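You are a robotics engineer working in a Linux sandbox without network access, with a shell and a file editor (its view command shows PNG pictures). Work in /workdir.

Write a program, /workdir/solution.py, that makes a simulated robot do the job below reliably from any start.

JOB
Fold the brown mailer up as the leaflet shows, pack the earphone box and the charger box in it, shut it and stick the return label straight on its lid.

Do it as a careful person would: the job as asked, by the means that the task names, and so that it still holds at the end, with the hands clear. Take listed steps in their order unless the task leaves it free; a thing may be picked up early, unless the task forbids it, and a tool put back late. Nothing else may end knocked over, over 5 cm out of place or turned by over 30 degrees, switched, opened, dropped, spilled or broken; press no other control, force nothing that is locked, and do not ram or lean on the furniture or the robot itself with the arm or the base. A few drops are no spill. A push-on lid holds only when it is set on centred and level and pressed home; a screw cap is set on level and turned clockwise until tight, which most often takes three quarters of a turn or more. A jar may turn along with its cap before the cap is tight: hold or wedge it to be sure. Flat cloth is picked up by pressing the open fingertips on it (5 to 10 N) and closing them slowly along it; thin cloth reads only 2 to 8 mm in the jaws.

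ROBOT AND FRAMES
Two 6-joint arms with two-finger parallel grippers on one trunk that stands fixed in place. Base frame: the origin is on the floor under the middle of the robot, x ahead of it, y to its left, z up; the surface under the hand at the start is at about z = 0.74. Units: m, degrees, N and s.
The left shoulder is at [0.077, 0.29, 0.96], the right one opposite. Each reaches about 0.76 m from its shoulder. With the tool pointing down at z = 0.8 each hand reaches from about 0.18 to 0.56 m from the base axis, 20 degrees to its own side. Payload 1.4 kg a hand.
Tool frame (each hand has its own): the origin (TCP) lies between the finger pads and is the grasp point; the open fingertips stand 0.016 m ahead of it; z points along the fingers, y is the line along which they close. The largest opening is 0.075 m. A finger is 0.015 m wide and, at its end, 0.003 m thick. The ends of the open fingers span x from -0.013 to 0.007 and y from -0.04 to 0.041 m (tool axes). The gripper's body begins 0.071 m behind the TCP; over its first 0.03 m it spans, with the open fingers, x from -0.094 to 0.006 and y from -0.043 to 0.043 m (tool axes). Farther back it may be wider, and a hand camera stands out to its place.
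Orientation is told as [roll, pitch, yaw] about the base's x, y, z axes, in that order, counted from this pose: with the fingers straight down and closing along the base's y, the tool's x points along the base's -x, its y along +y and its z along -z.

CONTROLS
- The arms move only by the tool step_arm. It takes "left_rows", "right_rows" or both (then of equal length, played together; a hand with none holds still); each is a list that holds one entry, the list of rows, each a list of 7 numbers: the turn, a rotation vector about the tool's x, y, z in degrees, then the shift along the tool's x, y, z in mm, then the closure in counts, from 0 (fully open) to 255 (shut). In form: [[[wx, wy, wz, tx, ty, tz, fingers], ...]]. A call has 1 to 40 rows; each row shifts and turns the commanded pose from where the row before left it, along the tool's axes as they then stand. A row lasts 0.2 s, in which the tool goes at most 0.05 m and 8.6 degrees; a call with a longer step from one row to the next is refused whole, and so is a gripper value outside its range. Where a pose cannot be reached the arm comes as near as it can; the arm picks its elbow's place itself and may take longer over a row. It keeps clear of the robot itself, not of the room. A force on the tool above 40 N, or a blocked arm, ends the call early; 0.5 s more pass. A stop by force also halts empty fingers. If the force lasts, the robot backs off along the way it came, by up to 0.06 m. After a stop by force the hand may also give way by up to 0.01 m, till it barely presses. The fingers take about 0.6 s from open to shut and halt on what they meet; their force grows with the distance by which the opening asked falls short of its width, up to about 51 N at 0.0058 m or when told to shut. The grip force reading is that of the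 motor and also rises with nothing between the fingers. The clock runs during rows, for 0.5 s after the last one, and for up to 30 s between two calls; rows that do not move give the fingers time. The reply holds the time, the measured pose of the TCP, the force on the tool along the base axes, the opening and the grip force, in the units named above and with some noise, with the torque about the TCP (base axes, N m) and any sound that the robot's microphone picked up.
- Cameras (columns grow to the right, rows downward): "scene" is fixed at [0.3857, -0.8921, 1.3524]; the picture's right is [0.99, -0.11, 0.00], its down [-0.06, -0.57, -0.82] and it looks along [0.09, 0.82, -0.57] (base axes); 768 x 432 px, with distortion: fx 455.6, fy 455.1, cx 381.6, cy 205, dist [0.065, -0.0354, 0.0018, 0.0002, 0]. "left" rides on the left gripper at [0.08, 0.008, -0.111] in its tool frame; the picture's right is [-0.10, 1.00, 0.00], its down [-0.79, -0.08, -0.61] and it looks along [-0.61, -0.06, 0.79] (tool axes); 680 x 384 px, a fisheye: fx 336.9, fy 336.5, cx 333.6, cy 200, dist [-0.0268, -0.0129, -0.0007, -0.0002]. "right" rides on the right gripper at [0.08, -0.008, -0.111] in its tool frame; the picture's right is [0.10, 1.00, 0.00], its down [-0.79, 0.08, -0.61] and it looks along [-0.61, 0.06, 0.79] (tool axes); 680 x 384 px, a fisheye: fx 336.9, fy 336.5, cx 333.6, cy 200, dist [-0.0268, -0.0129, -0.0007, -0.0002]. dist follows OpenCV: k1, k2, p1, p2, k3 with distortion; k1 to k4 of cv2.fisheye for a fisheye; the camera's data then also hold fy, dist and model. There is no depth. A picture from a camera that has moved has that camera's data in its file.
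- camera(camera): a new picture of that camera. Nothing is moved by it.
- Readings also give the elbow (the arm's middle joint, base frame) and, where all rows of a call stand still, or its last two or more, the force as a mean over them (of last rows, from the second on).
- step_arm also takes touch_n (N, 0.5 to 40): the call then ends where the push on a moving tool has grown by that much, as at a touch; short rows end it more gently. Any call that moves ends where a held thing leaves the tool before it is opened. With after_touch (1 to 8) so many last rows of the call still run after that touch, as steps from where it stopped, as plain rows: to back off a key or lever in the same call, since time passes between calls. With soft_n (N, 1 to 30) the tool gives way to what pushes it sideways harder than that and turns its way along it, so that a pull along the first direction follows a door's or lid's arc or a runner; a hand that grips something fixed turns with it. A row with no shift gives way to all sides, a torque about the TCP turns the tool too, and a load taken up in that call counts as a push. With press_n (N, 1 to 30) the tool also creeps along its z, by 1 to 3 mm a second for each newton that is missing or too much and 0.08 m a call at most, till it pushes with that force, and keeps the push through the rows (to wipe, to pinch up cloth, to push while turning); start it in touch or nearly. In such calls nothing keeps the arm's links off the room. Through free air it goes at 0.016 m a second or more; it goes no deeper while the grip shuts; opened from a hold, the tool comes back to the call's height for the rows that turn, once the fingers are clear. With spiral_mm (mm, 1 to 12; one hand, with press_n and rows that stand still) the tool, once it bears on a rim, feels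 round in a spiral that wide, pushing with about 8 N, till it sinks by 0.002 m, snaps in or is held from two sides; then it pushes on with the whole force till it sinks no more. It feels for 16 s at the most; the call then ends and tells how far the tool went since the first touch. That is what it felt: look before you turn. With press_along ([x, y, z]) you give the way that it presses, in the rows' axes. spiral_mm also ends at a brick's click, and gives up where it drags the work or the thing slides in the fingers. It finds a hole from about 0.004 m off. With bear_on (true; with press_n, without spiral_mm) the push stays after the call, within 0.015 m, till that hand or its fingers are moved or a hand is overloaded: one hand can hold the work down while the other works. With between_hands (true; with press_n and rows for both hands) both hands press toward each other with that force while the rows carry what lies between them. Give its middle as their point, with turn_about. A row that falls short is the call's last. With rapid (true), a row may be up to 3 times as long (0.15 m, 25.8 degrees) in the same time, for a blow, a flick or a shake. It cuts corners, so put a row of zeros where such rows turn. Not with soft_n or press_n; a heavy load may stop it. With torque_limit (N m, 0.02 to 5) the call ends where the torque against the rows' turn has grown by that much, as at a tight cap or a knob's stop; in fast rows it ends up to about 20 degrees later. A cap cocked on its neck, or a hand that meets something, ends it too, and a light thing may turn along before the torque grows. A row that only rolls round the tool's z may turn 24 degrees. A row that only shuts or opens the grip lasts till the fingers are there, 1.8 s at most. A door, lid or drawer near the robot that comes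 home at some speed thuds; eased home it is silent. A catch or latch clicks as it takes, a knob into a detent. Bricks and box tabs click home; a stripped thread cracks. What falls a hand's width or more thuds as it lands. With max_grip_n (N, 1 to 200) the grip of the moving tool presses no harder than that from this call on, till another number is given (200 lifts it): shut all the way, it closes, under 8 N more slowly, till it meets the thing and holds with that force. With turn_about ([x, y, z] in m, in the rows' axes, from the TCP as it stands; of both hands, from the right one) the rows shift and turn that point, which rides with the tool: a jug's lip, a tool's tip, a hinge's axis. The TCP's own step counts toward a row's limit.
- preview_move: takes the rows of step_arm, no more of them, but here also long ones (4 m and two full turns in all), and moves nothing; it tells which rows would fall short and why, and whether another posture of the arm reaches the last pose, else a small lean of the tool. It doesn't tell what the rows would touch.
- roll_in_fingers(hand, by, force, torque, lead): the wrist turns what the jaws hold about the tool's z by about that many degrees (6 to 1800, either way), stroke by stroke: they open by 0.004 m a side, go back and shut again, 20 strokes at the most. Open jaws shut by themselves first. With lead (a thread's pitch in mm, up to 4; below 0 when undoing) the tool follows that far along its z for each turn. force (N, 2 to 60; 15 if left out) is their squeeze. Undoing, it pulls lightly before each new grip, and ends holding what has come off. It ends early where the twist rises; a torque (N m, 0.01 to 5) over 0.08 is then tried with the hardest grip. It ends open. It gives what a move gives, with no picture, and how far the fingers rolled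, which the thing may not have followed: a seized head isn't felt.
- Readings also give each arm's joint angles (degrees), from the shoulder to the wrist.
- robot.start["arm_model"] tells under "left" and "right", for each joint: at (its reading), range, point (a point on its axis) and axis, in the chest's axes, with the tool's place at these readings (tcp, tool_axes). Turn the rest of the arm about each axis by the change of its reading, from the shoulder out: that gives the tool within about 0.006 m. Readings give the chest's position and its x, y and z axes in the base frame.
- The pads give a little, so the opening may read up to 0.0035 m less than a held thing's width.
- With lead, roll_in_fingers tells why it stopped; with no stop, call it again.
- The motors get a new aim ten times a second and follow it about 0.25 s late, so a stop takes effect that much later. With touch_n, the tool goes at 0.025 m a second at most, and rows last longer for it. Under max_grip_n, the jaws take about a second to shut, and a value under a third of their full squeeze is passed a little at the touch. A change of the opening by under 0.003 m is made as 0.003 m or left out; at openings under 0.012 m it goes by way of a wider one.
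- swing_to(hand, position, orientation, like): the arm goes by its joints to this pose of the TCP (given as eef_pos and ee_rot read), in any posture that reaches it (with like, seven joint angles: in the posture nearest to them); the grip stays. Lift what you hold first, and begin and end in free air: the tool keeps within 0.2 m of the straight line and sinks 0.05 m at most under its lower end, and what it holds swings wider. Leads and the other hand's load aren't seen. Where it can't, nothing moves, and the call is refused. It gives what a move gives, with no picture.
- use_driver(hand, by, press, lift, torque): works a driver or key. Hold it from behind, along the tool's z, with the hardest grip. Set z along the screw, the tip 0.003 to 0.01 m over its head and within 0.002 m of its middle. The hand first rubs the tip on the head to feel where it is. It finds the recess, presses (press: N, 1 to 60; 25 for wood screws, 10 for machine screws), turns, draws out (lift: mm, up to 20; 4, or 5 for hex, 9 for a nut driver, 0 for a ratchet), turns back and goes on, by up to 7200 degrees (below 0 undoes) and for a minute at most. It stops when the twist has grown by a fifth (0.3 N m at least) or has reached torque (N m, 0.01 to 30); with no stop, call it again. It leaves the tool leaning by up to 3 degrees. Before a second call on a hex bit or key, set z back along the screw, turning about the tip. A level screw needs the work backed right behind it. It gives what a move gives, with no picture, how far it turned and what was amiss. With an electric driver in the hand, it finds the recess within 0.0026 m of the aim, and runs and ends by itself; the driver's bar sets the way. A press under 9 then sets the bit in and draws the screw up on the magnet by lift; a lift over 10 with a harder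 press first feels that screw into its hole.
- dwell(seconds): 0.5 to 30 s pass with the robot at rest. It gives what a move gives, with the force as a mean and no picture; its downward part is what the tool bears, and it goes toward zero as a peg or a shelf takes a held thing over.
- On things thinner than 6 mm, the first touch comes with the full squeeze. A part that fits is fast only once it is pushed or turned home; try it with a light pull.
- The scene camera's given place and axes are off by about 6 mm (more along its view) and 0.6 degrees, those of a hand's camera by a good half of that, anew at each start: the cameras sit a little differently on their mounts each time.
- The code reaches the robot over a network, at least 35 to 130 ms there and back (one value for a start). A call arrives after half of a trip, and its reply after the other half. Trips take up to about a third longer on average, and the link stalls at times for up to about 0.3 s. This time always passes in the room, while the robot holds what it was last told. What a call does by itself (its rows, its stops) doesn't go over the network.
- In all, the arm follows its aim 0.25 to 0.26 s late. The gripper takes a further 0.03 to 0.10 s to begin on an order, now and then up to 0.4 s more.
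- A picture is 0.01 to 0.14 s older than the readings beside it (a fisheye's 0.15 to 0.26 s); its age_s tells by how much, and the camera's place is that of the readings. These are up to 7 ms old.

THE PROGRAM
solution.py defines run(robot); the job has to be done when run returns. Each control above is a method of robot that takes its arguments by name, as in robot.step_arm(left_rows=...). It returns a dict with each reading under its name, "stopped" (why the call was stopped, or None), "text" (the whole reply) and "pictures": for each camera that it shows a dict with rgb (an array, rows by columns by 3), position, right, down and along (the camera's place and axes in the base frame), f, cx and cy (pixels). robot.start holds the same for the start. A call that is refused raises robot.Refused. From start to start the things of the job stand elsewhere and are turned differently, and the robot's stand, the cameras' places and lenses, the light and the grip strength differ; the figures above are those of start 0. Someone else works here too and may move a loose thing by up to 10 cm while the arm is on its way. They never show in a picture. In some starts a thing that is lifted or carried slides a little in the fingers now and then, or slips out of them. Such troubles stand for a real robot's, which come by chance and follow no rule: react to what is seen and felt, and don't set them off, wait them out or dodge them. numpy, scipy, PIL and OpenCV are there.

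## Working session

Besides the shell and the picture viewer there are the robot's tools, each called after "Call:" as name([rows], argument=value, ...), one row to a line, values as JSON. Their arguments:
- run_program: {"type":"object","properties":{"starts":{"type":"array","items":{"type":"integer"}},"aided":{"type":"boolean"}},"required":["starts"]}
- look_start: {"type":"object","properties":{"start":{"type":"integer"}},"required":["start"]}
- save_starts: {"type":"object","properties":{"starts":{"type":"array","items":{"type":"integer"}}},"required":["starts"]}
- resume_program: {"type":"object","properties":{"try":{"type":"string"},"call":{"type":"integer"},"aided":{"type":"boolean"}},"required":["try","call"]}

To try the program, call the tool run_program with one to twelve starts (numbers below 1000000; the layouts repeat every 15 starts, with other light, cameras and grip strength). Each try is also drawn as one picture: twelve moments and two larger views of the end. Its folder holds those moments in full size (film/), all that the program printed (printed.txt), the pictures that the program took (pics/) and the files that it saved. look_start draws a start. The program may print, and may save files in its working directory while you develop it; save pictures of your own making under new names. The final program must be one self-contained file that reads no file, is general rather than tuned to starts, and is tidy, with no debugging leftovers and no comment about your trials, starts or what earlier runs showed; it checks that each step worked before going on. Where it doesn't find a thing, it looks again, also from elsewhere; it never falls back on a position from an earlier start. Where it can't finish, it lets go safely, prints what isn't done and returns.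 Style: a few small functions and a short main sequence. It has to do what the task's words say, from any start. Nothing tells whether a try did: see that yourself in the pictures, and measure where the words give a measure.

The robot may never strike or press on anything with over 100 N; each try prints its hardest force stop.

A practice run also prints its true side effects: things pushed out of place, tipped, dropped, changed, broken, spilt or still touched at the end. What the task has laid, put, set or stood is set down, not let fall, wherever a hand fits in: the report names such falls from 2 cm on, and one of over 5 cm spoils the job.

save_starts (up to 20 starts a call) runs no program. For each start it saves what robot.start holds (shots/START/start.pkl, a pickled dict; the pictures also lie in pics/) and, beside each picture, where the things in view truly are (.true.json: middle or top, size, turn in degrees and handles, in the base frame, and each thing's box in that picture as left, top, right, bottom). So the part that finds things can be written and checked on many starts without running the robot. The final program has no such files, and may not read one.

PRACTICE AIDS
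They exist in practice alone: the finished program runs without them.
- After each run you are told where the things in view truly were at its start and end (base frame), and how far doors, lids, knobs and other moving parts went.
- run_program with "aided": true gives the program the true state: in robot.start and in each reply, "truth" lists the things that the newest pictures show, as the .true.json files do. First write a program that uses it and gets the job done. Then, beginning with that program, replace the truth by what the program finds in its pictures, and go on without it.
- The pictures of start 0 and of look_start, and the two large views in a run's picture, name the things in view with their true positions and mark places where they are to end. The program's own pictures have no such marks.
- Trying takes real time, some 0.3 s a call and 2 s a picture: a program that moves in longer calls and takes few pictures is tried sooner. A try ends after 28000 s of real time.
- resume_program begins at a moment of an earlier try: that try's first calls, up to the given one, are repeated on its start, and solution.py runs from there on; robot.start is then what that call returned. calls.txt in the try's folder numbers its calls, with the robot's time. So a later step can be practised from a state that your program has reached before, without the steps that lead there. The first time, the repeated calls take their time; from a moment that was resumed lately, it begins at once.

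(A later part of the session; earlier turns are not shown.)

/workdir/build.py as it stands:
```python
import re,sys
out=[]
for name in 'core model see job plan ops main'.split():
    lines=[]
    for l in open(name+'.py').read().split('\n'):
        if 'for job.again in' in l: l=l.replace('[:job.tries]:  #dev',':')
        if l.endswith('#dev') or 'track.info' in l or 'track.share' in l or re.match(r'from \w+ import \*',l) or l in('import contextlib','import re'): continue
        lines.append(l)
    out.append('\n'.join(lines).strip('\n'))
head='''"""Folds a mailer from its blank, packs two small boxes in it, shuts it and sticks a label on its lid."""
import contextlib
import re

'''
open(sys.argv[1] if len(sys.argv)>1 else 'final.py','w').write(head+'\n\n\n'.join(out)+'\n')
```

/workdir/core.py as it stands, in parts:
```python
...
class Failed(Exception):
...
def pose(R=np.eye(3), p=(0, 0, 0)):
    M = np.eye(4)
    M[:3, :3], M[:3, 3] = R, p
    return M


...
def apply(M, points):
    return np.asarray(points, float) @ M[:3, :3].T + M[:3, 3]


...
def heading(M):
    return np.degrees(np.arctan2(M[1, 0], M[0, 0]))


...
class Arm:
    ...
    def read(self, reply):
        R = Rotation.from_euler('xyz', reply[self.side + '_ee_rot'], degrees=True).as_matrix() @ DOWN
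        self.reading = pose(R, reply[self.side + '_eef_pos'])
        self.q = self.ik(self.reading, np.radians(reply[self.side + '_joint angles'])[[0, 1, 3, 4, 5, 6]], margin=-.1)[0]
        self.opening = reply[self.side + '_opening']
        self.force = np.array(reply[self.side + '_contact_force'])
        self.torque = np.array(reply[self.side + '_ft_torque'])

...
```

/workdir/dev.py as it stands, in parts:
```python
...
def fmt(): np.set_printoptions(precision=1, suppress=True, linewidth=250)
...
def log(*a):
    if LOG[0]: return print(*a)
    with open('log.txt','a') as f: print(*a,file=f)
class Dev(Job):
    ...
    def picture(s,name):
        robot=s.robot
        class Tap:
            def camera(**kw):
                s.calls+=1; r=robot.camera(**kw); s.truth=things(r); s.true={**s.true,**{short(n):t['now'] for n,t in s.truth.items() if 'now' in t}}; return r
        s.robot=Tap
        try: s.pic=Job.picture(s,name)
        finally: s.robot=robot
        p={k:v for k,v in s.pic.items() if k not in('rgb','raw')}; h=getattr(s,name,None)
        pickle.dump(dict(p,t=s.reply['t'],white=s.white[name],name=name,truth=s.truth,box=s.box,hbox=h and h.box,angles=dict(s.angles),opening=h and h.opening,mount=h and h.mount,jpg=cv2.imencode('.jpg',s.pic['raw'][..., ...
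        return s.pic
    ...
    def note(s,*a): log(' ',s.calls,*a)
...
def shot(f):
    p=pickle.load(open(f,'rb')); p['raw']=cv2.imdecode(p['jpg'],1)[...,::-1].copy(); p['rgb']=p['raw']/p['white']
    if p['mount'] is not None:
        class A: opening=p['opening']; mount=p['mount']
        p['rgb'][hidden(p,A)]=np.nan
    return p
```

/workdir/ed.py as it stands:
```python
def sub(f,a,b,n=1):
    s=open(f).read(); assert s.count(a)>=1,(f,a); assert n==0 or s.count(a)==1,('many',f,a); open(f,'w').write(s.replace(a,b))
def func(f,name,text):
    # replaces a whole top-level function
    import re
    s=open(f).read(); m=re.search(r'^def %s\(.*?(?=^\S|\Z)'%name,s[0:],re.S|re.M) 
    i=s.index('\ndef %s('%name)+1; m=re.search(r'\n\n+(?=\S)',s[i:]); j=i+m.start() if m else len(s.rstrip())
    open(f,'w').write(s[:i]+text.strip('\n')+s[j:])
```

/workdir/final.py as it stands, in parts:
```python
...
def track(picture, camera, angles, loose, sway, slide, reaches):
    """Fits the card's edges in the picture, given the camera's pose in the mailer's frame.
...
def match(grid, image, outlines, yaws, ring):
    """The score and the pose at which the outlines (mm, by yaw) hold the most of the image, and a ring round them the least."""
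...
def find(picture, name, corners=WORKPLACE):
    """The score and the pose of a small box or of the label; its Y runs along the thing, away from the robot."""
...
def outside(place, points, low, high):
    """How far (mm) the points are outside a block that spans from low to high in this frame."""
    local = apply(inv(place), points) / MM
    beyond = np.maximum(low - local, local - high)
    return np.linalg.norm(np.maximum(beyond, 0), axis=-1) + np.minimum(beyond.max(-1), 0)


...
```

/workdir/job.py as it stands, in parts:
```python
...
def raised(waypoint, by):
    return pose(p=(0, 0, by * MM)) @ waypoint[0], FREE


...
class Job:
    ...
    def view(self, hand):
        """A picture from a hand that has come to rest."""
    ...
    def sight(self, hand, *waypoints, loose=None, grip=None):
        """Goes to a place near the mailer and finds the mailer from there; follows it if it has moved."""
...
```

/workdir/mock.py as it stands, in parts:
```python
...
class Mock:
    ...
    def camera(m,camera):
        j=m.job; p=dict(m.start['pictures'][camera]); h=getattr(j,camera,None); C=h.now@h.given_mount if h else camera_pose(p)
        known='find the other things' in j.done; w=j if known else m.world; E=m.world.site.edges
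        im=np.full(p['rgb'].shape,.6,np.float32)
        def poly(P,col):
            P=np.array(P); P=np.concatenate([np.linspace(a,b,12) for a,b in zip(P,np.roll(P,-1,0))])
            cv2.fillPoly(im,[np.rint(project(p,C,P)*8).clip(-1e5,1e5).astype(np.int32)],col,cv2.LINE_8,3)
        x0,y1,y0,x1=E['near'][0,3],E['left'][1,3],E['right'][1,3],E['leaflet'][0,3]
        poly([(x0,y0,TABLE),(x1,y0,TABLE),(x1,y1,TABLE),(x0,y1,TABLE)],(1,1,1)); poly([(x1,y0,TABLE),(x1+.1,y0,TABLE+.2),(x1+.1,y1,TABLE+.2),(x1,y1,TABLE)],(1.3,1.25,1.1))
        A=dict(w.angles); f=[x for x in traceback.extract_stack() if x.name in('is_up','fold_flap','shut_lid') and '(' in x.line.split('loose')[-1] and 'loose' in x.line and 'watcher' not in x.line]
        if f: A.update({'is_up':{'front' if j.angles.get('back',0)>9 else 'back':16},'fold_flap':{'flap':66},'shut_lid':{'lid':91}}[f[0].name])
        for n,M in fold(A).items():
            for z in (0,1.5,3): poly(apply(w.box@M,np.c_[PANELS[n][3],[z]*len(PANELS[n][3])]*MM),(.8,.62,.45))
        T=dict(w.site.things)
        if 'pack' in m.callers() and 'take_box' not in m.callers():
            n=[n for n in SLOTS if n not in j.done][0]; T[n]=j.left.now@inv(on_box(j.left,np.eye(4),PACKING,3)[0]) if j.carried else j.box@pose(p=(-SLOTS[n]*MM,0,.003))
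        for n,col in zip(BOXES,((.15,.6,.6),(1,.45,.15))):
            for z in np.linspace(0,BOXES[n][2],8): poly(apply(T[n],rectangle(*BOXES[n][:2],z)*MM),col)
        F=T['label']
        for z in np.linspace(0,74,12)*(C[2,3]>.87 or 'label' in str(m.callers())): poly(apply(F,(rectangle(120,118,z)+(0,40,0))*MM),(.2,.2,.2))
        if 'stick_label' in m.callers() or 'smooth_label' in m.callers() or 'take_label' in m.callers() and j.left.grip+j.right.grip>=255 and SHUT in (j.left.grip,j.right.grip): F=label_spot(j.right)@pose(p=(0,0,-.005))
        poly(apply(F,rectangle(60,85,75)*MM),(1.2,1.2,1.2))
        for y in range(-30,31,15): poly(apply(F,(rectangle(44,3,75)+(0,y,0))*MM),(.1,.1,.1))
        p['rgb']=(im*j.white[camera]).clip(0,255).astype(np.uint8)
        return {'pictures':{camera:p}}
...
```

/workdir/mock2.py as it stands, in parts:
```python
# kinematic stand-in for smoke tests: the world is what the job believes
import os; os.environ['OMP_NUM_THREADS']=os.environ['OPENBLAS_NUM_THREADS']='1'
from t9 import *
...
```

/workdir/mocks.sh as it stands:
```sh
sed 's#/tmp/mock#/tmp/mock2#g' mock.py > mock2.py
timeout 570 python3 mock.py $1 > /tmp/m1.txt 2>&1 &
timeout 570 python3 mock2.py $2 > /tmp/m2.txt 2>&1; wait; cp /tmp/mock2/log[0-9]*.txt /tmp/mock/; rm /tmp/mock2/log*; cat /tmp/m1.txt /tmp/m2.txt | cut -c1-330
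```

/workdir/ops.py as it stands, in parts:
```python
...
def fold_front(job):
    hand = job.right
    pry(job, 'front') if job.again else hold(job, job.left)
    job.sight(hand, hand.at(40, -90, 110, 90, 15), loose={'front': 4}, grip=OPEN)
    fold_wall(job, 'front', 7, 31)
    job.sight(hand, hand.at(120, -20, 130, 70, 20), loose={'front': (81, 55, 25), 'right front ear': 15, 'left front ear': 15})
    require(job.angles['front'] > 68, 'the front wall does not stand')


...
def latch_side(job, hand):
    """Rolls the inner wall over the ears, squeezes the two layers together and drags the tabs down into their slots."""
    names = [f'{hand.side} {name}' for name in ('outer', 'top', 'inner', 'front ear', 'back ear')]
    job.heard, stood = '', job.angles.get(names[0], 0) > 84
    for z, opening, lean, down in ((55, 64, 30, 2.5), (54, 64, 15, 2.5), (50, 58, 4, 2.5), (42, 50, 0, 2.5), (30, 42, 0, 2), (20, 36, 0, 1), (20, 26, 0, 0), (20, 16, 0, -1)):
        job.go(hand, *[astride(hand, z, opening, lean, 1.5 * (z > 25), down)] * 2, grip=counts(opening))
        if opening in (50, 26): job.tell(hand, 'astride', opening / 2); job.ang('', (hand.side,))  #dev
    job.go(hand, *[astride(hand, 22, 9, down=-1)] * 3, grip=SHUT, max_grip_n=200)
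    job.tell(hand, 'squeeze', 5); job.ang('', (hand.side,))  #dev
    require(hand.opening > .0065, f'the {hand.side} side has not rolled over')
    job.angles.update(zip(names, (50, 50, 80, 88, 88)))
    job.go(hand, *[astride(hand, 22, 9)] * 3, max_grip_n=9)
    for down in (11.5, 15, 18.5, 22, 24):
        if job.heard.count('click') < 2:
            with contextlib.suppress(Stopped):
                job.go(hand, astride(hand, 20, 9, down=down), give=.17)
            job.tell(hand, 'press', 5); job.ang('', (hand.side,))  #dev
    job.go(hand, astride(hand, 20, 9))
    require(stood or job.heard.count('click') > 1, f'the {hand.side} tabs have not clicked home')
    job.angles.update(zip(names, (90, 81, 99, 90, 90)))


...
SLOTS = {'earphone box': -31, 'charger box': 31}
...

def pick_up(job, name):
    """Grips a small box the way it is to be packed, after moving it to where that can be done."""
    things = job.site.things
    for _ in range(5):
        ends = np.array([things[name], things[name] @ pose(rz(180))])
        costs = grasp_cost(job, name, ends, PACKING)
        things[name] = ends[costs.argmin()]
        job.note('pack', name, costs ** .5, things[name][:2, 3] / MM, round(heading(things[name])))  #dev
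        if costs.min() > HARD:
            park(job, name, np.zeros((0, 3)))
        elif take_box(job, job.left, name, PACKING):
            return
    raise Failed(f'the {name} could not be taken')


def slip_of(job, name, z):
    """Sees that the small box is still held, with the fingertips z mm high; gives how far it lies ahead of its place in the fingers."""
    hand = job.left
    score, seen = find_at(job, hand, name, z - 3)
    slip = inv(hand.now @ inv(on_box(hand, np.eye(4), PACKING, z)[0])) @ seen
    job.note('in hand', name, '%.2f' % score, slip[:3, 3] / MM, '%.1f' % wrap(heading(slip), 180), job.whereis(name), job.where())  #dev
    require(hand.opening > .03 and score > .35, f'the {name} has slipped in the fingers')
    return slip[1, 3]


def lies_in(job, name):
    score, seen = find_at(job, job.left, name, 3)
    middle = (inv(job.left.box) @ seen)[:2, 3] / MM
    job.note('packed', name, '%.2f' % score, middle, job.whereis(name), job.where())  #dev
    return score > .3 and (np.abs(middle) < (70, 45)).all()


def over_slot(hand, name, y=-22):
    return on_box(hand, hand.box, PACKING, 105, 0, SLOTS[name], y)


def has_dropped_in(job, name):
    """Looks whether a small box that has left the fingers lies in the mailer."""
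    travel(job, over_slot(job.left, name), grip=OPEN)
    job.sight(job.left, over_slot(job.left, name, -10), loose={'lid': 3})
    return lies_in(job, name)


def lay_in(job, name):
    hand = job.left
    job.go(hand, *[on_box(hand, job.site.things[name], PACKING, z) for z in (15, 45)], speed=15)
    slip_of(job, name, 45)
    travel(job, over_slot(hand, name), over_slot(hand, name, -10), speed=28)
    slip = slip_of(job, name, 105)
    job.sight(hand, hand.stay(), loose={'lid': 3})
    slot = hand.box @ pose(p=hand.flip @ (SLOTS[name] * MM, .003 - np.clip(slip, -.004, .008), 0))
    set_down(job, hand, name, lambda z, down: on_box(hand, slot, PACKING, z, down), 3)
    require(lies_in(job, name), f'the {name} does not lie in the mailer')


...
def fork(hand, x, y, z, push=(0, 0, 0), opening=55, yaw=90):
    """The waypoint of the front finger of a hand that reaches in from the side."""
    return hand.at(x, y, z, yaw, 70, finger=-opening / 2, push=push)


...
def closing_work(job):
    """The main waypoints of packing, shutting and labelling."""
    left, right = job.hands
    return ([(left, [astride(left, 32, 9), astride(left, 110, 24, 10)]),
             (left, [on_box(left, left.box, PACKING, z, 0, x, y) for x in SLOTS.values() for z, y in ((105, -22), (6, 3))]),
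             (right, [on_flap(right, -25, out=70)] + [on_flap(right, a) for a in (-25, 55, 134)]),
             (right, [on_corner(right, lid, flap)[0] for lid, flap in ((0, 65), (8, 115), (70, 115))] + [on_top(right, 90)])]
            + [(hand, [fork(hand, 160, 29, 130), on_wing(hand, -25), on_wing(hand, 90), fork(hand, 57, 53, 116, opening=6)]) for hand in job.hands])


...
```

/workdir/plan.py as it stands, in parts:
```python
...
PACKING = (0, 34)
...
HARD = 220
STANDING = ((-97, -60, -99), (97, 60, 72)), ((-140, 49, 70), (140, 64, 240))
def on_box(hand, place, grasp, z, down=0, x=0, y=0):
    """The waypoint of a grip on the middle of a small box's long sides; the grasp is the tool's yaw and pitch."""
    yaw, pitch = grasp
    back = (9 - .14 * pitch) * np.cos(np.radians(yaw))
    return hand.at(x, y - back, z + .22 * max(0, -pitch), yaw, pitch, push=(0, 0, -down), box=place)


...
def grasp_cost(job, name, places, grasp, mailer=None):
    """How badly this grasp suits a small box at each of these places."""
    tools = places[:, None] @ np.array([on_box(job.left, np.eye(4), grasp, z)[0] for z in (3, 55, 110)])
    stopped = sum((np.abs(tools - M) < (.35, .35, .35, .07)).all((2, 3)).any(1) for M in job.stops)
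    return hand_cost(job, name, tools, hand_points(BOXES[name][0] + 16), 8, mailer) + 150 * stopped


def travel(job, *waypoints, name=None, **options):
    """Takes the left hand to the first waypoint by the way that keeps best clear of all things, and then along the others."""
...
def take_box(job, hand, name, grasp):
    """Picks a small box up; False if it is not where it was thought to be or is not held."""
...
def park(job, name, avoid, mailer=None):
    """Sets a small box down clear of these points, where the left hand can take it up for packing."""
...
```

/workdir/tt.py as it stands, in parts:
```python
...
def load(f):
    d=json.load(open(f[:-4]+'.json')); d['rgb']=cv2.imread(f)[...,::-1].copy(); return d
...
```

```bash
cd /workdir && for s in 1002 1003; do grep -h -E "best pose|IK SHORT|short by" runs/085_start$s/log.txt | cut -c1-170; echo; done
cat > /tmp/e.py <<'EOF'
from ed import *
func('ops.py','find_at','''
def find_at(job, hand, name, height, dark=0.):
    """The score and the pose of a small box near the fingers whose underside is this many mm over the table; dark card is left out."""
    picture, tip = job.view(hand), apply(hand.now, (0, 0, .016))[:2]
    picture.update(pose=pose(p=(0, 0, -height * MM)) @ picture['pose'], rgb=picture['rgb'] * ~(picture['rgb'].max(2, keepdims=True) < dark))
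    return find(picture, name, (tip - .1, tip + .1))
''')
sub('ops.py',"find_at(job, job.left, name, 3)","find_at(job, job.left, name, 3, dark=.28)")
sub('ops.py',"score > .35, f'the {name} has slipped in the fingers'","score > .3, f'the {name} has slipped in the fingers'")
sub('ops.py',"fork(hand, 160, 29, 130), on_wing","fork(hand, 165, 30, 145), on_wing")
func('ops.py','pick_up','''
def pick_up(job, name):
    """Grips a small box the way it is to be packed, after moving it to where that can be done; False if it is found in the mailer."""
    things = job.site.things
    for _ in range(5):
        if outside(job.box, things[name][:3, 3], *STANDING[0]) < 0:
            return False
        ends = np.array([things[name], things[name] @ pose(rz(180))])
        costs = grasp_cost(job, name, ends, PACKING)
        things[name] = ends[costs.argmin()]
        job.note('pack', name, costs ** .5, things[name][:2, 3] / MM, round(heading(things[name])))  #dev
        if costs.min() > HARD:
            park(job, name, np.zeros((0, 3)))
        elif take_box(job, job.left, name, PACKING):
            return True
    raise Failed(f'the {name} could not be taken')
''')
sub('ops.py',"        pick_up(job, name)\n        lay_in(job, name)\n    job.go(job.left, raised(over_slot(job.left, name), 10))","        if pick_up(job, name):\n            lay_in(job, name)\n    travel(job, raised(over_slot(job.left, name), 10))")
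EOF
PYTHONPATH=. python3 /tmp/e.py; sh mocks.sh "5 12" "13 9"; for i in 5 9 12 13; do grep -h -E "best pose|in hand" /tmp/mock/log$i.txt | tail -5 | cut -c1-120; done
```

```text
  72 best pose [ 340. -180.] -90 cost 35 now 109 room -19 @22 clear 9 support 81 free 8
  72 best pose [ 430. -240.] -110 cost 9 now 62 room 5 @10 clear 15 support 121 free 102
  72 best pose [ 430. -140.] -105 cost 15 now 103 room -1 @3 clear 17 support 148 free 128
  182 best pose [ 400. -280.] -95 cost 15 now 34 room -1 @2 clear 22 support 35 free 138
  230 best pose [ 430. -240.] -110 cost 9 now 74 room 5 @10 clear 15 support 121 free 94
  260 best pose [ 400. -240.] -115 cost 0 now 23 room 25 @2 clear 18 support 106 free 106
  288 best pose [ 440. -240.] -110 cost 0 now 54 room 15 @1 clear 184 support 121 free 128
  NOTE 289 482.5 ["right hand out of reach, approached as far as the arm can: row 4 (row 4: the arm would meet the robot's body; short by 0.012 m and 3.0 degrees)"]
  NOTE 290 483.3 ["right hand out of reach, approached as far as the arm can: row 1 (row 1: the arm would meet the robot's body; short by 0.02 m and 6.0 degrees)"]
  NOTE 296 494.0 ["right hand out of reach, approached as far as the arm can: row 1 (row 1: the arm would meet the robot's body; short by 0.025 m and 7.0 degrees)"]
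  307 best pose [ 440. -240.] -110 cost 0 now 0 room 15 @1 clear 184 support 121 free 128
  331 best pose [ 430. -140.] -105 cost 15 now 86 room -1 @3 clear 17 support 148 free 126
  IK SHORT 347 2.9 [('l', array([ 56.,  66.,  31.,  62., 106.,  40.]))]
  IK SHORT 355 5.3 [('l', array([ 55.,  65.,  31.,  60., 106.,  38.]))]
  IK SHORT 445 2.4 [('l', array([ 18.,  72.,  31.,  66.,  20., -76.]))]
  IK SHORT 449 6.5 [('l', array([ 17.,  69.,  31.,  63.,  20., -73.]))]
  IK SHORT 453 4.3 [('l', array([ 20.,  74.,  31.,  41.,  24., -51.]))]
  IK SHORT 454 2.4 [('l', array([ 20.,  74.,  31.,  44.,  23., -55.])), ('r', array([-10.,  31., 109.,  27.,  22., -75.]))]
  IK SHORT 455 4.3 [('l', array([ 20.,  74.,  31.,  47.,  21., -59.])), ('r', array([-10.,  31., 109.,  27.,  22., -75.]))]
  IK SHORT 456 5.8 [('l', array([ 21.,  74.,  31.,  51.,  20., -64.])), ('r', array([-10.,  31., 109.,  27.,  22., -75.]))]
  IK SHORT 457 4.2 [('l', array([ 21.,  73.,  31.,  55.,  20., -67.])), ('r', array([-10.,  31., 109.,  27.,  22., -75.]))]
  IK SHORT 458 2.8 [('l', array([ 22.,  73.,  31.,  57.,  21., -68.])), ('r', array([-10.,  31., 109.,  27.,  22., -75.]))]
  IK SHORT 466 2.3 [('l', array([ 28.,  74.,  31.,  46.,  22., -57.])), ('r', array([-10.,  31., 109.,  27.,  22., -75.]))]
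  IK SHORT 470 3.0 [('l', array([ 19.,  72.,  31.,  66.,  20., -76.]))]
  IK SHORT 480 3.9 [('r', array([ 13.,  47.,  45.,  87.,  69., -59.]))]
  IK SHORT 500 4.3 [('l', array([-33.,   7.,  99.,  69.,  84., -31.])), ('r', array([-27.,   4., 101.,  67.,  86., -27.]))]

  73 best pose [ 340. -200.] -90 cost 21 now 181 room -7 @22 clear 45 support 58 free 8
  73 best pose [380. -80.] -90 cost 0 now 182 room 16 @16 clear 20 support 142 free 18
  73 best pose [ 370. -120.] -110 cost 2 now 114 room 12 @18 clear 20 support 103 free 183
  193 best pose [ 380. -200.] -90 cost 0 now 26 room 14 @15 clear 43 support 58 free 115
  242 best pose [ 440. -220.] -110 cost 0 now 35 room 20 @10 clear 31 support 81 free 71
  287 best pose [ 410. -220.] -110 cost 0 now 0 room 24 @2 clear 30 support 81 free 101
  316 best pose [ 420. -220.] -105 cost 0 now 13 room 20 @1 clear 202 support 84 free 144
  343 best pose [ 370. -120.] -110 cost 2 now 79 room 12 @18 clear 20 support 103 free 149
  IK SHORT 462 2.5 [('l', array([ 18.,  68.,  31.,  85.,  19., -99.]))]

gave up: pack the charger box the charger box has slipped in the fingers
5 t 484 calls 360 real 58 travel/l/site-1 find_again/l/site-1 take_box/l/site-4 slide/l/room-6 pry/r/room-7 travel/l/room-11 retreat/r/room-1
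12 t 621 calls 483 real 58 fold_wall/r/room-2 fold_ears/r/room-14 hold/r/room-10
13 t 631 calls 489 real 66 
gave up: pack the charger box the charger box has slipped in the fingers
9 t 479 calls 349 real 57 
  286 best pose [ 450. -180.] -105 cost 0 now 0 room 50 @1 clear 165 support 18 free 147
  309 best pose [ 430. -100.] -100 cost 16 now 52 room 4 @10 clear 42 support 5 free 112
  325 in hand earphone box 0.58 [  9.3 -10.4   0.1] -18.0  
  328 in hand earphone box 0.66 [-0.4 -2.  -0.1] 0.0  
  348 in hand charger box 0.16 [27.  44.   0.1] -44.0  
  275 best pose [ 380. -120.] -90 cost 0 now 0 room 17 @7 clear 130 support 139 free 106
  298 best pose [350. -20.] -95 cost 0 now 74 room 22 @12 clear 24 support 101 free 53
  314 in hand earphone box 0.67 [ 0.2 -0.8  0.1] -0.0  
  317 in hand earphone box 0.67 [ 0.2 -0.8  0.2] 0.1  
  337 in hand charger box 0.16 [-10.  -73.8   0.1] -43.0  
  265 best pose [ 370. -120.] -110 cost 13 now 80 room 5 @18 clear 11 support 85 free 22
  294 in hand earphone box 0.67 [-0.7 -1.   0.1] 1.0  
  297 in hand earphone box 0.68 [-0.5 -3.3  0.5] 0.1  
  317 in hand charger box 0.66 [-0.8 -3.2  0.2] -0.0  
  320 in hand charger box 0.66 [-0.2 -1.   0.2] 0.1  
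  271 best pose [ 400. -100.] -105 cost 7 now 73 room 15 @18 clear 13 support 22 free 117
  287 in hand earphone box 0.68 [-0.8 -1.5  0.2] 1.0  
  290 in hand earphone box 0.67 [-0.4 -1.   0.2] 1.1  
  323 in hand charger box 0.65 [-0.3 -0.8  0.1] -0.0  
  326 in hand charger box 0.65 [-0.4 -1.  -0. ] -0.7  
```

```bash
cd /workdir && python3 -c "
import pickle,cv2,numpy as np
p=pickle.load(open('/tmp/mock2/shot_0337.pkl','rb')); cv2.imwrite('pics/a.png',cv2.imdecode(p['jpg'],1))"; grep -h -B6 -A3 "NEAR travel l room -11" /tmp/mock/log5.txt | cut -c1-160 | head -30
```

```text
  325 travel cost 89 (plain 797) [254. -58.  45.] [111. -42. 215.] [-31. -26. 105.]
  328 in hand earphone box 0.66 [-0.4 -2.  -0.1] 0.0  
look 331 l  145 0.83 d [-0.4 -0.   0. ] box [431. -98.] -100  lid 1(?)
set down 332 l tip [-31.    0.7   6. ] goal [-31.    0.7   6. ] F [0. 0. 0.] op 48.0
  336 packed earphone box 0.62 [30.9  1. ]  
  336 travel cost 131 (plain 718) [-31.   1. 110.] [ 28. -84. 215.] [-31. -26. 115.]
  NEAR travel l room -11 [-31.   1. 215.] [ 54.  63.  13.  78. 113.  38.] [ 16. -14. 136.]
  IK SHORT 337 3.2 [('l', array([ 56.,  48.,  61.,  43., 114.,  40.]))]
== DONE pack the earphone box (cpu 2) 456.19999999999965
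  337 pack charger box [  0.  189.8] [560. 160.] -110
```

View /workdir/pics/a.png

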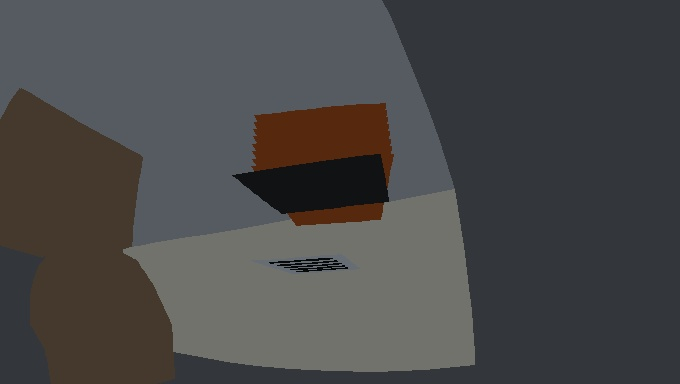

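```bash
cd /workdir && cat > /tmp/e.py <<'EOF'
from ed import *
func('ops.py','over_slot','''
def over_slot(hand, name, y=-22, z=125):
    return on_box(hand, hand.box, PACKING, z, 0, SLOTS[name], y)
''')
sub('ops.py',"job.sight(job.left, over_slot(job.left, name, -10), loose","job.sight(job.left, over_slot(job.left, name, -10, 105), loose")
sub('ops.py',"over_slot(hand, name, -10), speed=28)","over_slot(hand, name, -10, 105), speed=28)")
sub('ops.py',"    return score > .3 and (np.abs(middle)","    job.go(job.left, over_slot(job.left, name))\n    return score > .3 and (np.abs(middle)")
sub('ops.py',"    travel(job, raised(over_slot(job.left, name), 10))\n","")
sub('ops.py',"((105, -22), (6, 3))","((125, -22), (6, 3))")
s=open('mock.py').read()
a=s.index("        for n,col in zip(BOXES"); b=s.index("        F=T['label']"); c=s.index("        p['rgb']=(im*")
s=s[:c]+s[a:b].replace("((.15,.6,.6),(1,.45,.15))):","((.15,.6,.6),(1,.45,.15))):\n          if j.carried and j.carried[0]==n:").replace("            for z in","              for z in")+s[c:]
open('mock.py','w').write(s)
EOF
PYTHONPATH=. python3 /tmp/e.py; sh mocks.sh "5 3 14 1" "9 12 0 11"; for i in 5 9 12 3 14; do grep -h -E "best pose|in hand|travel" /tmp/mock/log$i.txt | tail -9 | cut -c1-120; done
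```

```text
5 t 659 calls 514 real 72 travel/l/site-1 find_again/l/site-1 take_box/l/site-4 slide/l/room-6 pry/r/room-7 lead_flap/r/room-24 take_label/r/room-5
3 t 645 calls 505 real 69 
14 t 630 calls 496 real 71 
1 t 612 calls 483 real 67 
9 t 660 calls 503 real 70 
12 t 616 calls 483 real 74 fold_wall/r/room-2 fold_ears/r/room-14 hold/r/room-10
0 t 650 calls 508 real 74 
11 t 663 calls 513 real 72 
  309 best pose [ 430. -100.] -100 cost 16 now 52 room 4 @10 clear 42 support 5 free 112
  314 travel cost 5 (plain 5) [198.  -0. 159.] [225. -29. 135.] [253. -59. 110.]
  325 in hand earphone box 0.66 [-0.3 -1.   0.1] 0.0  
  325 travel cost 10 (plain 77) [254. -58.  45.] [111. -42. 130.] [-31. -26. 125.]
  328 in hand earphone box 0.65 [-0.4 -2.  -0.1] 0.0  
  337 travel cost 9 (plain 592) [-31. -26. 125.] [182. -45. 117.] [277.  79. 110.]
  348 in hand charger box 0.65 [-0.3 -1.1  0.1] -0.0  
  348 travel cost 14 (plain 567) [278.  80.  45.] [213. -44. 130.] [ 31. -26. 125.]
  351 in hand charger box 0.63 [-0.6 -1.  -0.2] -1.0  
  298 best pose [350. -20.] -95 cost 0 now 74 room 22 @12 clear 24 support 101 free 53
  303 travel cost 4 (plain 4) [199.   0. 160.] [212. -72. 135.] [ 225. -145.  110.]
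  314 in hand earphone box 0.67 [ 0.2 -0.8  0.1] -0.0  
  314 travel cost 18 (plain 86) [ 224. -145.   45.] [ 96. -85. 215.] [-31. -26. 125.]
  317 in hand earphone box 0.67 [ 0.2 -0.8  0.1] 0.1  
  326 travel cost 8 (plain 613) [-31. -26. 125.] [171. -57. 117.] [245.  44. 110.]
  337 in hand charger box 0.65 [ 0.1 -2.   0.1] -2.0  
  337 travel cost 10 (plain 511) [245.  44.  45.] [202. -57. 130.] [ 31. -26. 125.]
  340 in hand charger box 0.63 [ 0.3 -1.8 -0.3] 0.2  
  279 travel cost 14 (plain 34) [ 123. -117.   15.] [ 128. -121.  170.] [ 133. -122.   95.]
  283 travel cost 1 (plain 1) [ 133. -122.  110.] [ 131. -122.  110.] [ 130. -122.  110.]
  294 in hand earphone box 0.67 [-0.7 -1.   0.1] 1.0  
  294 travel cost 10 (plain 96) [ 130. -122.   45.] [ 49. -73. 130.] [-31. -26. 125.]
  297 in hand earphone box 0.68 [-0.5 -3.3  0.4] 0.1  
  306 travel cost 8 (plain 8) [-31. -26. 125.] [ 109. -102.  118.] [ 249. -178.  110.]
  317 in hand charger box 0.66 [-0.8 -3.2  0.2] -0.0  
  317 travel cost 10 (plain 36) [ 249. -178.   45.] [ 140. -102.  130.] [ 31. -26. 125.]
  320 in hand charger box 0.65 [-0.2 -1.1  0.1] 0.1  
  300 best pose [380. -40.] -100 cost 0 now 66 room 21 @14 clear 27 support 63 free 29
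  305 travel cost 9 (plain 9) [199.   0. 160.] [210. -47. 135.] [ 221. -102.  110.]
  316 in hand earphone box 0.66 [0.5 0.3 0.1] -1.0  
  316 travel cost 11 (plain 117) [ 221. -103.   45.] [ 95. -64. 130.] [-31. -26. 125.]
  319 in hand earphone box 0.67 [0.2 0.2 0.1] 0.2  
  328 travel cost 9 (plain 439) [-31. -26. 125.] [159. -66. 117.] [233.  37. 110.]
  339 in hand charger box 0.65 [-0.1 -1.1  0.1] -1.0  
  339 travel cost 10 (plain 448) [235.  36.  45.] [122. -54. 130.] [ 31. -26. 125.]
  342 in hand charger box 0.63 [ 0.2  0.2 -0.3] -0.8  
  291 best pose [380. -60.] -100 cost 0 now 53 room 24 @10 clear 61 support 27 free 97
  296 travel cost 6 (plain 6) [198.  -0. 160.] [212. -42. 135.] [227. -86. 110.]
  307 in hand earphone box 0.67 [ 1.  -1.8  0.2] -2.0  
  307 travel cost 9 (plain 112) [227. -85.  45.] [ 98. -56. 130.] [-31. -26. 125.]
  310 in hand earphone box 0.66 [-0.4 -2.  -0.1] 0.1  
  319 travel cost 12 (plain 853) [-31. -26. 125.] [234.  13. 170.] [223. 100. 110.]
  330 in hand charger box 0.66 [ 0.2 -2.4  0.1] -1.0  
  330 travel cost 13 (plain 810) [223. 100.  45.] [254. -47. 130.] [ 31. -26. 125.]
  333 in hand charger box 0.64 [ 0.2  0.2 -0.2] 1.2  
```

```bash
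cd /workdir; grep -h -E "NEAR (lead_flap|take_label)" /tmp/mock/log5.txt | cut -c1-170; grep -h -E "best pose" runs/08[1-5]_start{215,230,245,305,1010}/log.txt 2>/dev/null | tail -3; grep -h -E "short by|IK SHORT" runs/084_start305/log.txt | cut -c1-200 | tail -12
```

```text
  NEAR lead_flap r room -24 [  8.  44. 221.] [ 21.  56.  21.  99.  69. -56.] [-27.  -4. 249.]
  NEAR take_label r room -5 [-242.  157.   74.] [ 48.  93.  14.  13. 130. -58.] [ 20.  -8. 239.]
  NEAR take_label r room -5 [-242.  157.   74.] [ 48.  93.  14.  13. 130. -58.] [ 20.  -8. 239.]
  NEAR take_label r room -5 [-242.  157.   74.] [ 48.  93.  14.  13. 130. -58.] [ 20.  -8. 239.]
  NEAR take_label r room -5 [-242.  157.   74.] [ 48.  93.  14.  13. 130. -58.] [ 20.  -8. 239.]
  NEAR take_label r room -5 [-242.  157.   74.] [ 48.  93.  14.  13. 130. -58.] [ 20.  -8. 239.]
  NEAR take_label r room -5 [-242.  157.   74.] [ 48.  93.  14.  13. 130. -58.] [ 20.  -8. 239.]
  NEAR take_label r room -4 [-243.  154.   84.] [ 48.  92.  14.  14. 130. -58.] [ 20.  -7. 236.]
  338 best pose [ 440. -180.] -105 cost 4 now 42 room 21 @2 clear 20 support 11 free 35
  373 best pose [ 450. -180.] -105 cost 0 now 6 room 42 @1 clear 146 support 21 free 148
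  404 best pose [ 430. -100.] -100 cost 15 now 55 room 2 @10 clear 52 support 8 free 97
  IK SHORT 116 2.5 [('l', array([41., 70., 31., 30., 91., -1.])), ('r', array([-16.,  39.,  76.,  49.,  92.,   1.]))]
  IK SHORT 186 2.6 [('r', array([ 12.,  60.,  77.,  87.,  80., -77.]))]
  IK SHORT 542 3.6 [('r', array([ 19.,  49.,  41.,  87.,  71., -56.]))]
  IK SHORT 595 2.3 [('l', array([ 42.,  57.,  64.,  47.,  71., 117.]))]
  IK SHORT 597 2.2 [('l', array([ 41.,  59.,  59.,  52.,  69., 117.]))]
  IK SHORT 598 2.2 [('l', array([ 41.,  62.,  56.,  55.,  68., 117.]))]
  IK SHORT 599 2.2 [('l', array([ 41.,  65.,  48.,  63.,  65., 117.]))]
  IK SHORT 600 2.3 [('l', array([ 41.,  65.,  49.,  63.,  65., 117.]))]
  IK SHORT 601 2.3 [('l', array([ 41.,  64.,  50.,  63.,  65., 117.]))]
  IK SHORT 602 2.4 [('l', array([ 41.,  62.,  45.,  69.,  65., 117.]))]
```

```bash
cd /workdir && python3 build.py && wc final.py && grep -n -E "#dev|job\.(note|tell|ang)\(|self\.(note|tell|fit|worst|parts)|tries|track\.|best_pose\.|find_edge\." final.py; cat > /tmp/lint.py <<'EOF'
import ast,sys,builtins,collections
src=open('final.py').read(); tree=ast.parse(src)
loads=collections.Counter(n.id for n in ast.walk(tree) if isinstance(n,ast.Name) and isinstance(n.ctx,ast.Load))
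attrs=collections.Counter(n.attr for n in ast.walk(tree) if isinstance(n,ast.Attribute) and isinstance(n.ctx,ast.Load))
top=set()
for n in tree.body:
    if isinstance(n,(ast.FunctionDef,ast.ClassDef)):
        if n.name in top: print('dup',n.name)
        top.add(n.name)
    elif isinstance(n,ast.Assign):
        for t in ast.walk(n):
            if isinstance(t,ast.Name) and isinstance(t.ctx,ast.Store) and t.id.isupper():
                if t.id in top: print('dup',t.id)
                top.add(t.id)
    elif isinstance(n,(ast.Import,ast.ImportFrom)): top|={a.asname or a.name for a in n.names}
print('unused top',[t for t in top if not loads[t]])
for c in [n for n in tree.body if isinstance(n,ast.ClassDef)]:
    print('unused methods',c.name,[f.name for f in c.body if isinstance(f,ast.FunctionDef) and not attrs[f.name] and f.name[0]!='_'])
print('unused attrs',{n.attr for n in ast.walk(tree) if isinstance(n,ast.Attribute) and isinstance(n.ctx,ast.Store) and not attrs[n.attr]})
for f in [n for n in ast.walk(tree) if isinstance(n,ast.FunctionDef)]:
    L={n.id for n in ast.walk(f) if isinstance(n,ast.Name) and isinstance(n.ctx,ast.Load)}
    S={n.id for n in ast.walk(f) if isinstance(n,ast.Name) and isinstance(n.ctx,ast.Store)}|{a.arg for a in f.args.args}
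    if S-L-{'_','self'}: print('unused in',f.name,S-L-{'_','self'})
allstore={n.id for n in ast.walk(tree) if isinstance(n,ast.Name) and isinstance(n.ctx,ast.Store)}|{a.arg for a in ast.walk(tree) if isinstance(a,ast.arg)}|{n.name for n in ast.walk(tree) if isinstance(n,(ast.FunctionDef,ast.ExceptHandler))}
print('undefined',[k for k in loads if k not in top|allstore and not hasattr(builtins,k)])
print('long',[(i+1,len(l)) for i,l in enumerate(src.split('\n')) if len(l)>160])
print('big',sorted([(f.end_lineno-f.lineno,f.name) for f in ast.walk(tree) if isinstance(f,ast.FunctionDef)])[-8:])
EOF
python3 /tmp/lint.py; grep -n -B3 -A2 "^# -----" final.py | head -120
```

```text
  2022  13971 103862 final.py
unused top ['on_level', 'run']
unused methods Failed []
unused methods Stopped []
unused methods Lost []
unused methods Arm []
unused methods Site []
unused methods Hand []
unused methods Job []
unused attrs set()
unused in travel {'cost'}
unused in pry {'side'}
undefined []
long [(1248, 162), (1321, 172), (1494, 162), (1502, 174), (1705, 166), (1900, 167), (1922, 165), (1923, 164)]
big [(24, 'drag'), (25, 'lead_flap'), (25, 'park'), (27, 'calibrate'), (28, 'look'), (28, 'slide'), (35, 'track'), (40, 'move')]
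34-    pass
35-
36-
37:# ---------------------------------------------------------------- geometry
38-
39-def turn(vector):
--
101-    return (deg + period / 2) % period - period / 2
102-
103-
104:# ---------------------------------------------------------------- arms
105-
106-def hand_points(opening=60):
--
243-        return [[*np.degrees(turn_of(S)).tolist(), *(S[:3, 3] / MM).tolist(), self.grip] for S in steps]
244-
245-
246:# ---------------------------------------------------------------- cameras
247-
248-def camera_pose(picture):
--
314-    return cv2.dilate(mask, np.ones((7, 7))) > 0
315-
316-
317:# ---------------------------------------------------------------- the mailer
318-# Its frame: X to the right, Y from the front wall to the lid, Z up from the table; lengths in mm.
319-
--
453-    return (*state(x), count, share)
454-
455-
456:# ---------------------------------------------------------------- finding things
457-BOXES = {'earphone box': (50, 88, 18), 'charger box': (46, 80, 20)}
458-LABEL = (60, 85, 75)
--
600-        return np.min(gaps, 0)
601-
602-
603:# ---------------------------------------------------------------- moving and looking
604-FAST = dict(speed=45, spin=8)
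605-WIDE = dict(slide=(20, 5), reaches=(40, 30, 20, 12, 8, 5, 4, 4))
--
855-        return carry(self.angles, OWNER, RIM)[::2]
856-
857-
858:# ---------------------------------------------------------------- getting to know the table
859-SIGHTS = [(70, -20, 170, 0, 20, 10), (150, 0, 110, 0, 0, 35), (130, 130, 120, 0, 25, 30), (110, 60, 110, 90, 0, 0), (10, -10, 110, -20, 25, 0),
860-          (90, 40, 170, 90, 60, 0), (130, 20, 110, 0, 10, -20), (50, -30, 110, 90, 20, 25), (120, 0, 130, 45, 10, 0),
--
937-        site.edges[name] = on_table(.47, -.1, outward) @ pose(p=(np.mean(span), 0, 0)) if edge is None else edge
938-
939-
940:# ---------------------------------------------------------------- choosing where to work
941-
942-def lack(margins, wanted):
--
1052-    raise Failed('the mailer does not slide')
1053-
1054-
1055:# ---------------------------------------------------------------- the small boxes
1056-PACKING = (0, 34)
1057-GRASPS = [(yaw, pitch) for yaw in (0, 180) for pitch in (-15, 0, 12, 25, 38)]
--
1225-    raise Failed(f'the {name} could not be moved')
1226-
1227-
1228:# ---------------------------------------------------------------- front wall, back wall and ears
1229-HOLDS = {'left': (205, 35, 26), 'right': (150, 30, 14)}
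1230-PRIES = {'back': ((111, 120.5), 1, 64, 26, 8, 3.1), 'front': ((45, -123), -1, 66.5, 21, 3.5, 3.8)}
--
1415-    job.sight(hand, hand.at(190, 0, 120, 75, 30), loose={'back': (68, 52), 'front': 6, **dict.fromkeys(ears, 8)})
1416-
1417-
1418:# ---------------------------------------------------------------- side walls
1419-
1420-def on_front(hand, wall=90, up=0, down=0):
--
1558-    job.go(left, astride(left, 32, 9))
1559-
1560-
1561:# ---------------------------------------------------------------- packing
1562-SLOTS = {'earphone box': -31, 'charger box': 31}
1563-VANTAGE = (200, 0, 160, 85, 42)
--
1656-    job.done.add(name)
1657-
1658-
1659:# ---------------------------------------------------------------- shutting
1660-
1661-def fork(hand, x, y, z, push=(0, 0, 0), opening=55, yaw=90):
--
1793-    job.angles['lid'] = 91
1794-
1795-
1796:# ---------------------------------------------------------------- the label
1797-PEELING = ((-32, 85), (-36, 100), (-40, 120), (-45, 145), (-60, 175))
1798-LAYING = ((-20, 130), (-22, 115), (-26, 100), (-30, 85), (-30, 78), (-30, 78))
--
1893-    require(score > .7 and abs(wrap(heading(seen), 180)) < 8, 'the label does not lie flat and straight')
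1894-
1895-
1896:# ---------------------------------------------------------------- laying the work out
1897-BEARING = np.r_[rectangle(186, 113), [(-205, 37, 0), (-205, -37, 0), (150, 37, 0), (150, -37, 0), (111, 56, 0)]] * MM
1898-CLOSING = on_table(.385, -.06, -98)
--
1968-    slide(job, slide_path(job, first), FLAT_SPOTS)
1969-
1970-
1971:# ---------------------------------------------------------------- the job
1972-STEPS = [('find the blank', calibrate), ('find the other things', survey), ('lay the blank out', lay_out),
1973-         ('crease the back wall', pry, 'back'), ('crease the front wall', pry, 'front'),
```

```bash
cd /workdir && grep -h -E "^ +[0-9]+ (near|left|right|leaflet) 0\.[0-2]" runs/0[78]*/log.txt | awk '{print $2,$3}' | sort | uniq -c; grep -h -E "^ +[0-9]+ (near|left|right|leaflet) " runs/0[78]*/log.txt | wc -l
cat > /tmp/v.py <<'EOF'
import os; os.environ['OMP_NUM_THREADS']=os.environ['OPENBLAS_NUM_THREADS']='1'
import sys,re; sys.path.insert(0,'/workdir')
from dev import *
fmt()
for f in sorted(glob.glob('runs/08[3-6]*/log.txt')):
    L=open(f).read().split('\n')
    for i,l in enumerate(L):
        m=re.match(r'look (\d+) (\w) .*fronte',l)
        if not m: continue
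        before=[x for x in L[:i] if x.startswith('look')][-1]
        out=[]
        for n in (int(before.split()[1]),int(m[1])):
            p=shot(f.replace('log.txt','shot_%04d.pkl'%n)); side=p['name']
            A=dict(p['angles']); loose={'back':8,'front':6,side+' front ear':10,side+' back ear':10}
            if n==int(m[1]): A['back']=58
            r={}
            for fe,be in ((85,82),(-30,82),(85,-8),(-30,-8)):
                *_,a,c,s=track(p,inv(p['box'])@p['pose'],{**A,side+' front ear':fe,side+' back ear':be},loose,(3,.8),(20,5),WIDE['reaches']); r[fe,be]=c*s
            out.append('%d %s best %s'%(n,np.array(list(r.values())).round(),max(r,key=r.get)))
        print(f[5:18],side[0],' | '.join(out))
EOF
python3 /tmp/v.py
```

```text
      1 near 0.28
      2 near 0.29
      1 right 0.27
      1 right 0.29
156
083_start300/ r 204 [73. 73. 79. 79.] best (85, -8) | 218 [10. 18. 13. 18.] best (-30, -8)
083_start300/ r 236 [ 56.  78.  82. 101.] best (-30, -8) | 247 [76. 69. 50. 49.] best (85, 82)
083_start300/ l 256 [37. 68. 62. 93.] best (-30, -8) | 267 [87. 65. 76. 53.] best (85, 82)
083_start301/ r 169 [81. 79. 81. 79.] best (85, 82) | 183 [12. 22. 14. 23.] best (-30, -8)
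083_start301/ r 203 [40. 40. 62. 67.] best (-30, -8) | 214 [78. 67. 45. 37.] best (85, 82)
083_start301/ l 223 [35. 45. 54. 64.] best (-30, -8) | 234 [75. 52. 52. 42.] best (85, 82)
083_start302/ r 205 [66. 66. 70. 70.] best (85, -8) | 219 [11. 19. 16. 23.] best (-30, -8)
083_start302/ r 237 [ 54.  73.  74. 101.] best (-30, -8) | 248 [78. 69. 49. 48.] best (85, 82)
083_start302/ l 258 [39. 54. 65. 85.] best (-30, -8) | 269 [89. 66. 75. 53.] best (85, 82)
083_start304/ r 168 [66. 66. 69. 68.] best (85, -8) | 182 [25. 17. 30. 16.] best (85, -8)
083_start304/ r 182 [56. 31. 67. 43.] best (85, -8) | 185 [13. 13. 15. 14.] best (85, -8)
083_start304/ r 205 [37. 35. 59. 53.] best (85, -8) | 216 [68. 55. 54. 30.] best (85, 82)
083_start304/ l 225 [32. 29. 50. 47.] best (85, -8) | 236 [104.  82.  71.  52.] best (85, 82)
084_start305/ r 195 [55. 56. 57. 57.] best (-30, -8) | 209 [24. 26. 23. 27.] best (-30, -8)
084_start305/ r 227 [31. 45. 55. 58.] best (-30, -8) | 238 [65. 56. 38. 37.] best (85, 82)
084_start305/ l 269 [35. 55. 61. 84.] best (-30, -8) | 280 [48. 56. 36. 22.] best (-30, 82)
084_start306/ r 219 [90. 89. 94. 95.] best (-30, -8) | 234 [22. 23. 23. 29.] best (-30, -8)
084_start306/ r 252 [43. 52. 67. 76.] best (-30, -8) | 263 [89. 85. 62. 60.] best (85, 82)
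084_start306/ l 272 [37. 53. 54. 76.] best (-30, -8) | 283 [91. 72. 81. 55.] best (85, 82)
084_start308/ r 143 [94. 94. 97. 97.] best (85, -8) | 157 [22. 21. 14. 22.] best (-30, -8)
084_start308/ r 175 [29. 41. 45. 61.] best (-30, -8) | 186 [76. 74. 46. 46.] best (85, 82)
084_start308/ l 195 [42. 66. 60. 98.] best (-30, -8) | 206 [82. 69. 86. 61.] best (85, -8)
084_start319/ r 128 [62. 62. 63. 63.] best (85, -8) | 142 [23. 23. 24. 28.] best (-30, -8)
084_start319/ r 160 [31. 39. 49. 61.] best (-30, -8) | 171 [81. 76. 49. 43.] best (85, 82)
084_start319/ l 180 [44. 58. 63. 81.] best (-30, -8) | 191 [100.  81.  80.  58.] best (85, 82)
085_start1000 r 155 [93. 93. 97. 97.] best (85, -8) | 168 [22. 25. 27. 30.] best (-30, -8)
085_start1000 r 185 [46. 66. 71. 93.] best (-30, -8) | 194 [106.  90.  68.  56.] best (85, 82)
085_start1000 l 202 [33. 54. 53. 84.] best (-30, -8) | 211 [104.  82.  84.  61.] best (85, 82)
085_start1001 r 184 [26. 26. 26. 26.] best (85, -8) | 197 [16. 11. 14. 14.] best (85, 82)
085_start1001 r 214 [36. 48. 47. 71.] best (-30, -8) | 223 [62. 58. 28. 32.] best (85, 82)
085_start1001 l 231 [38. 55. 60. 81.] best (-30, -8) | 240 [62. 42. 44. 37.] best (85, 82)
085_start1002 r 155 [115. 115. 117. 117.] best (85, -8) | 168 [20. 24. 20. 28.] best (-30, -8)
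085_start1002 r 202 [36. 56. 55. 77.] best (-30, -8) | 211 [95. 80. 66. 51.] best (85, 82)
085_start1002 l 219 [35. 60. 56. 82.] best (-30, -8) | 228 [104.  76.  86.  65.] best (85, 82)
085_start1003 r 166 [87. 87. 89. 89.] best (85, -8) | 179 [ 9. 16. 16. 20.] best (-30, -8)
085_start1003 r 214 [44. 70. 62. 77.] best (-30, -8) | 223 [66. 59. 48. 39.] best (85, 82)
085_start1003 l 231 [27. 47. 42. 62.] best (-30, -8) | 240 [77. 56. 68. 41.] best (85, 82)
085_start1008 r 194 [61. 61. 61. 61.] best (85, 82) | 207 [31. 33. 29. 39.] best (-30, -8)
085_start1008 r 207 [59. 48. 78. 65.] best (85, -8) | 210 [ 8. 18.  8. 17.] best (-30, 82)
085_start1008 r 228 [34. 49. 52. 69.] best (-30, -8) | 237 [88. 77. 53. 52.] best (85, 82)
085_start1008 l 245 [35. 56. 56. 78.] best (-30, -8) | 254 [83. 61. 75. 57.] best (85, 82)
085_start1009 r 131 [49. 49. 50. 50.] best (85, -8) | 144 [11. 14. 12. 19.] best (-30, -8)
085_start1009 r 162 [44. 57. 69. 79.] best (-30, -8) | 171 [66. 66. 35. 35.] best (-30, 82)
085_start1009 l 179 [37. 54. 57. 75.] best (-30, -8) | 188 [87. 66. 76. 58.] best (85, 82)
085_start1012 r 164 [42. 42. 42. 42.] best (85, -8) | 177 [18. 16. 17. 19.] best (-30, -8)
085_start1012 r 177 [34. 35. 51. 52.] best (-30, -8) | 180 [ 4. 11.  7. 13.] best (-30, -8)
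085_start1012 r 197 [29. 45. 47. 69.] best (-30, -8) | 206 [60. 61. 36. 31.] best (-30, 82)
085_start1012 l 214 [40. 58. 59. 77.] best (-30, -8) | 223 [69. 59. 63. 41.] best (85, 82)
085_start1014 r 176 [89. 89. 93. 95.] best (-30, -8) | 189 [11. 17. 12. 20.] best (-30, -8)
085_start1014 r 223 [46. 63. 66. 82.] best (-30, -8) | 232 [76. 82. 70. 64.] best (-30, 82)
085_start1014 l 241 [26. 73. 63. 94.] best (-30, -8) | 250 [85. 62. 78. 57.] best (85, 82)
086_start1014 r 225 [53. 70. 68. 92.] best (-30, -8) | 236 [68. 65. 64. 63.] best (85, 82)
086_start1014 l 246 [ 56.  80.  74. 104.] best (-30, -8) | 257 [86. 62. 84. 58.] best (85, 82)
```

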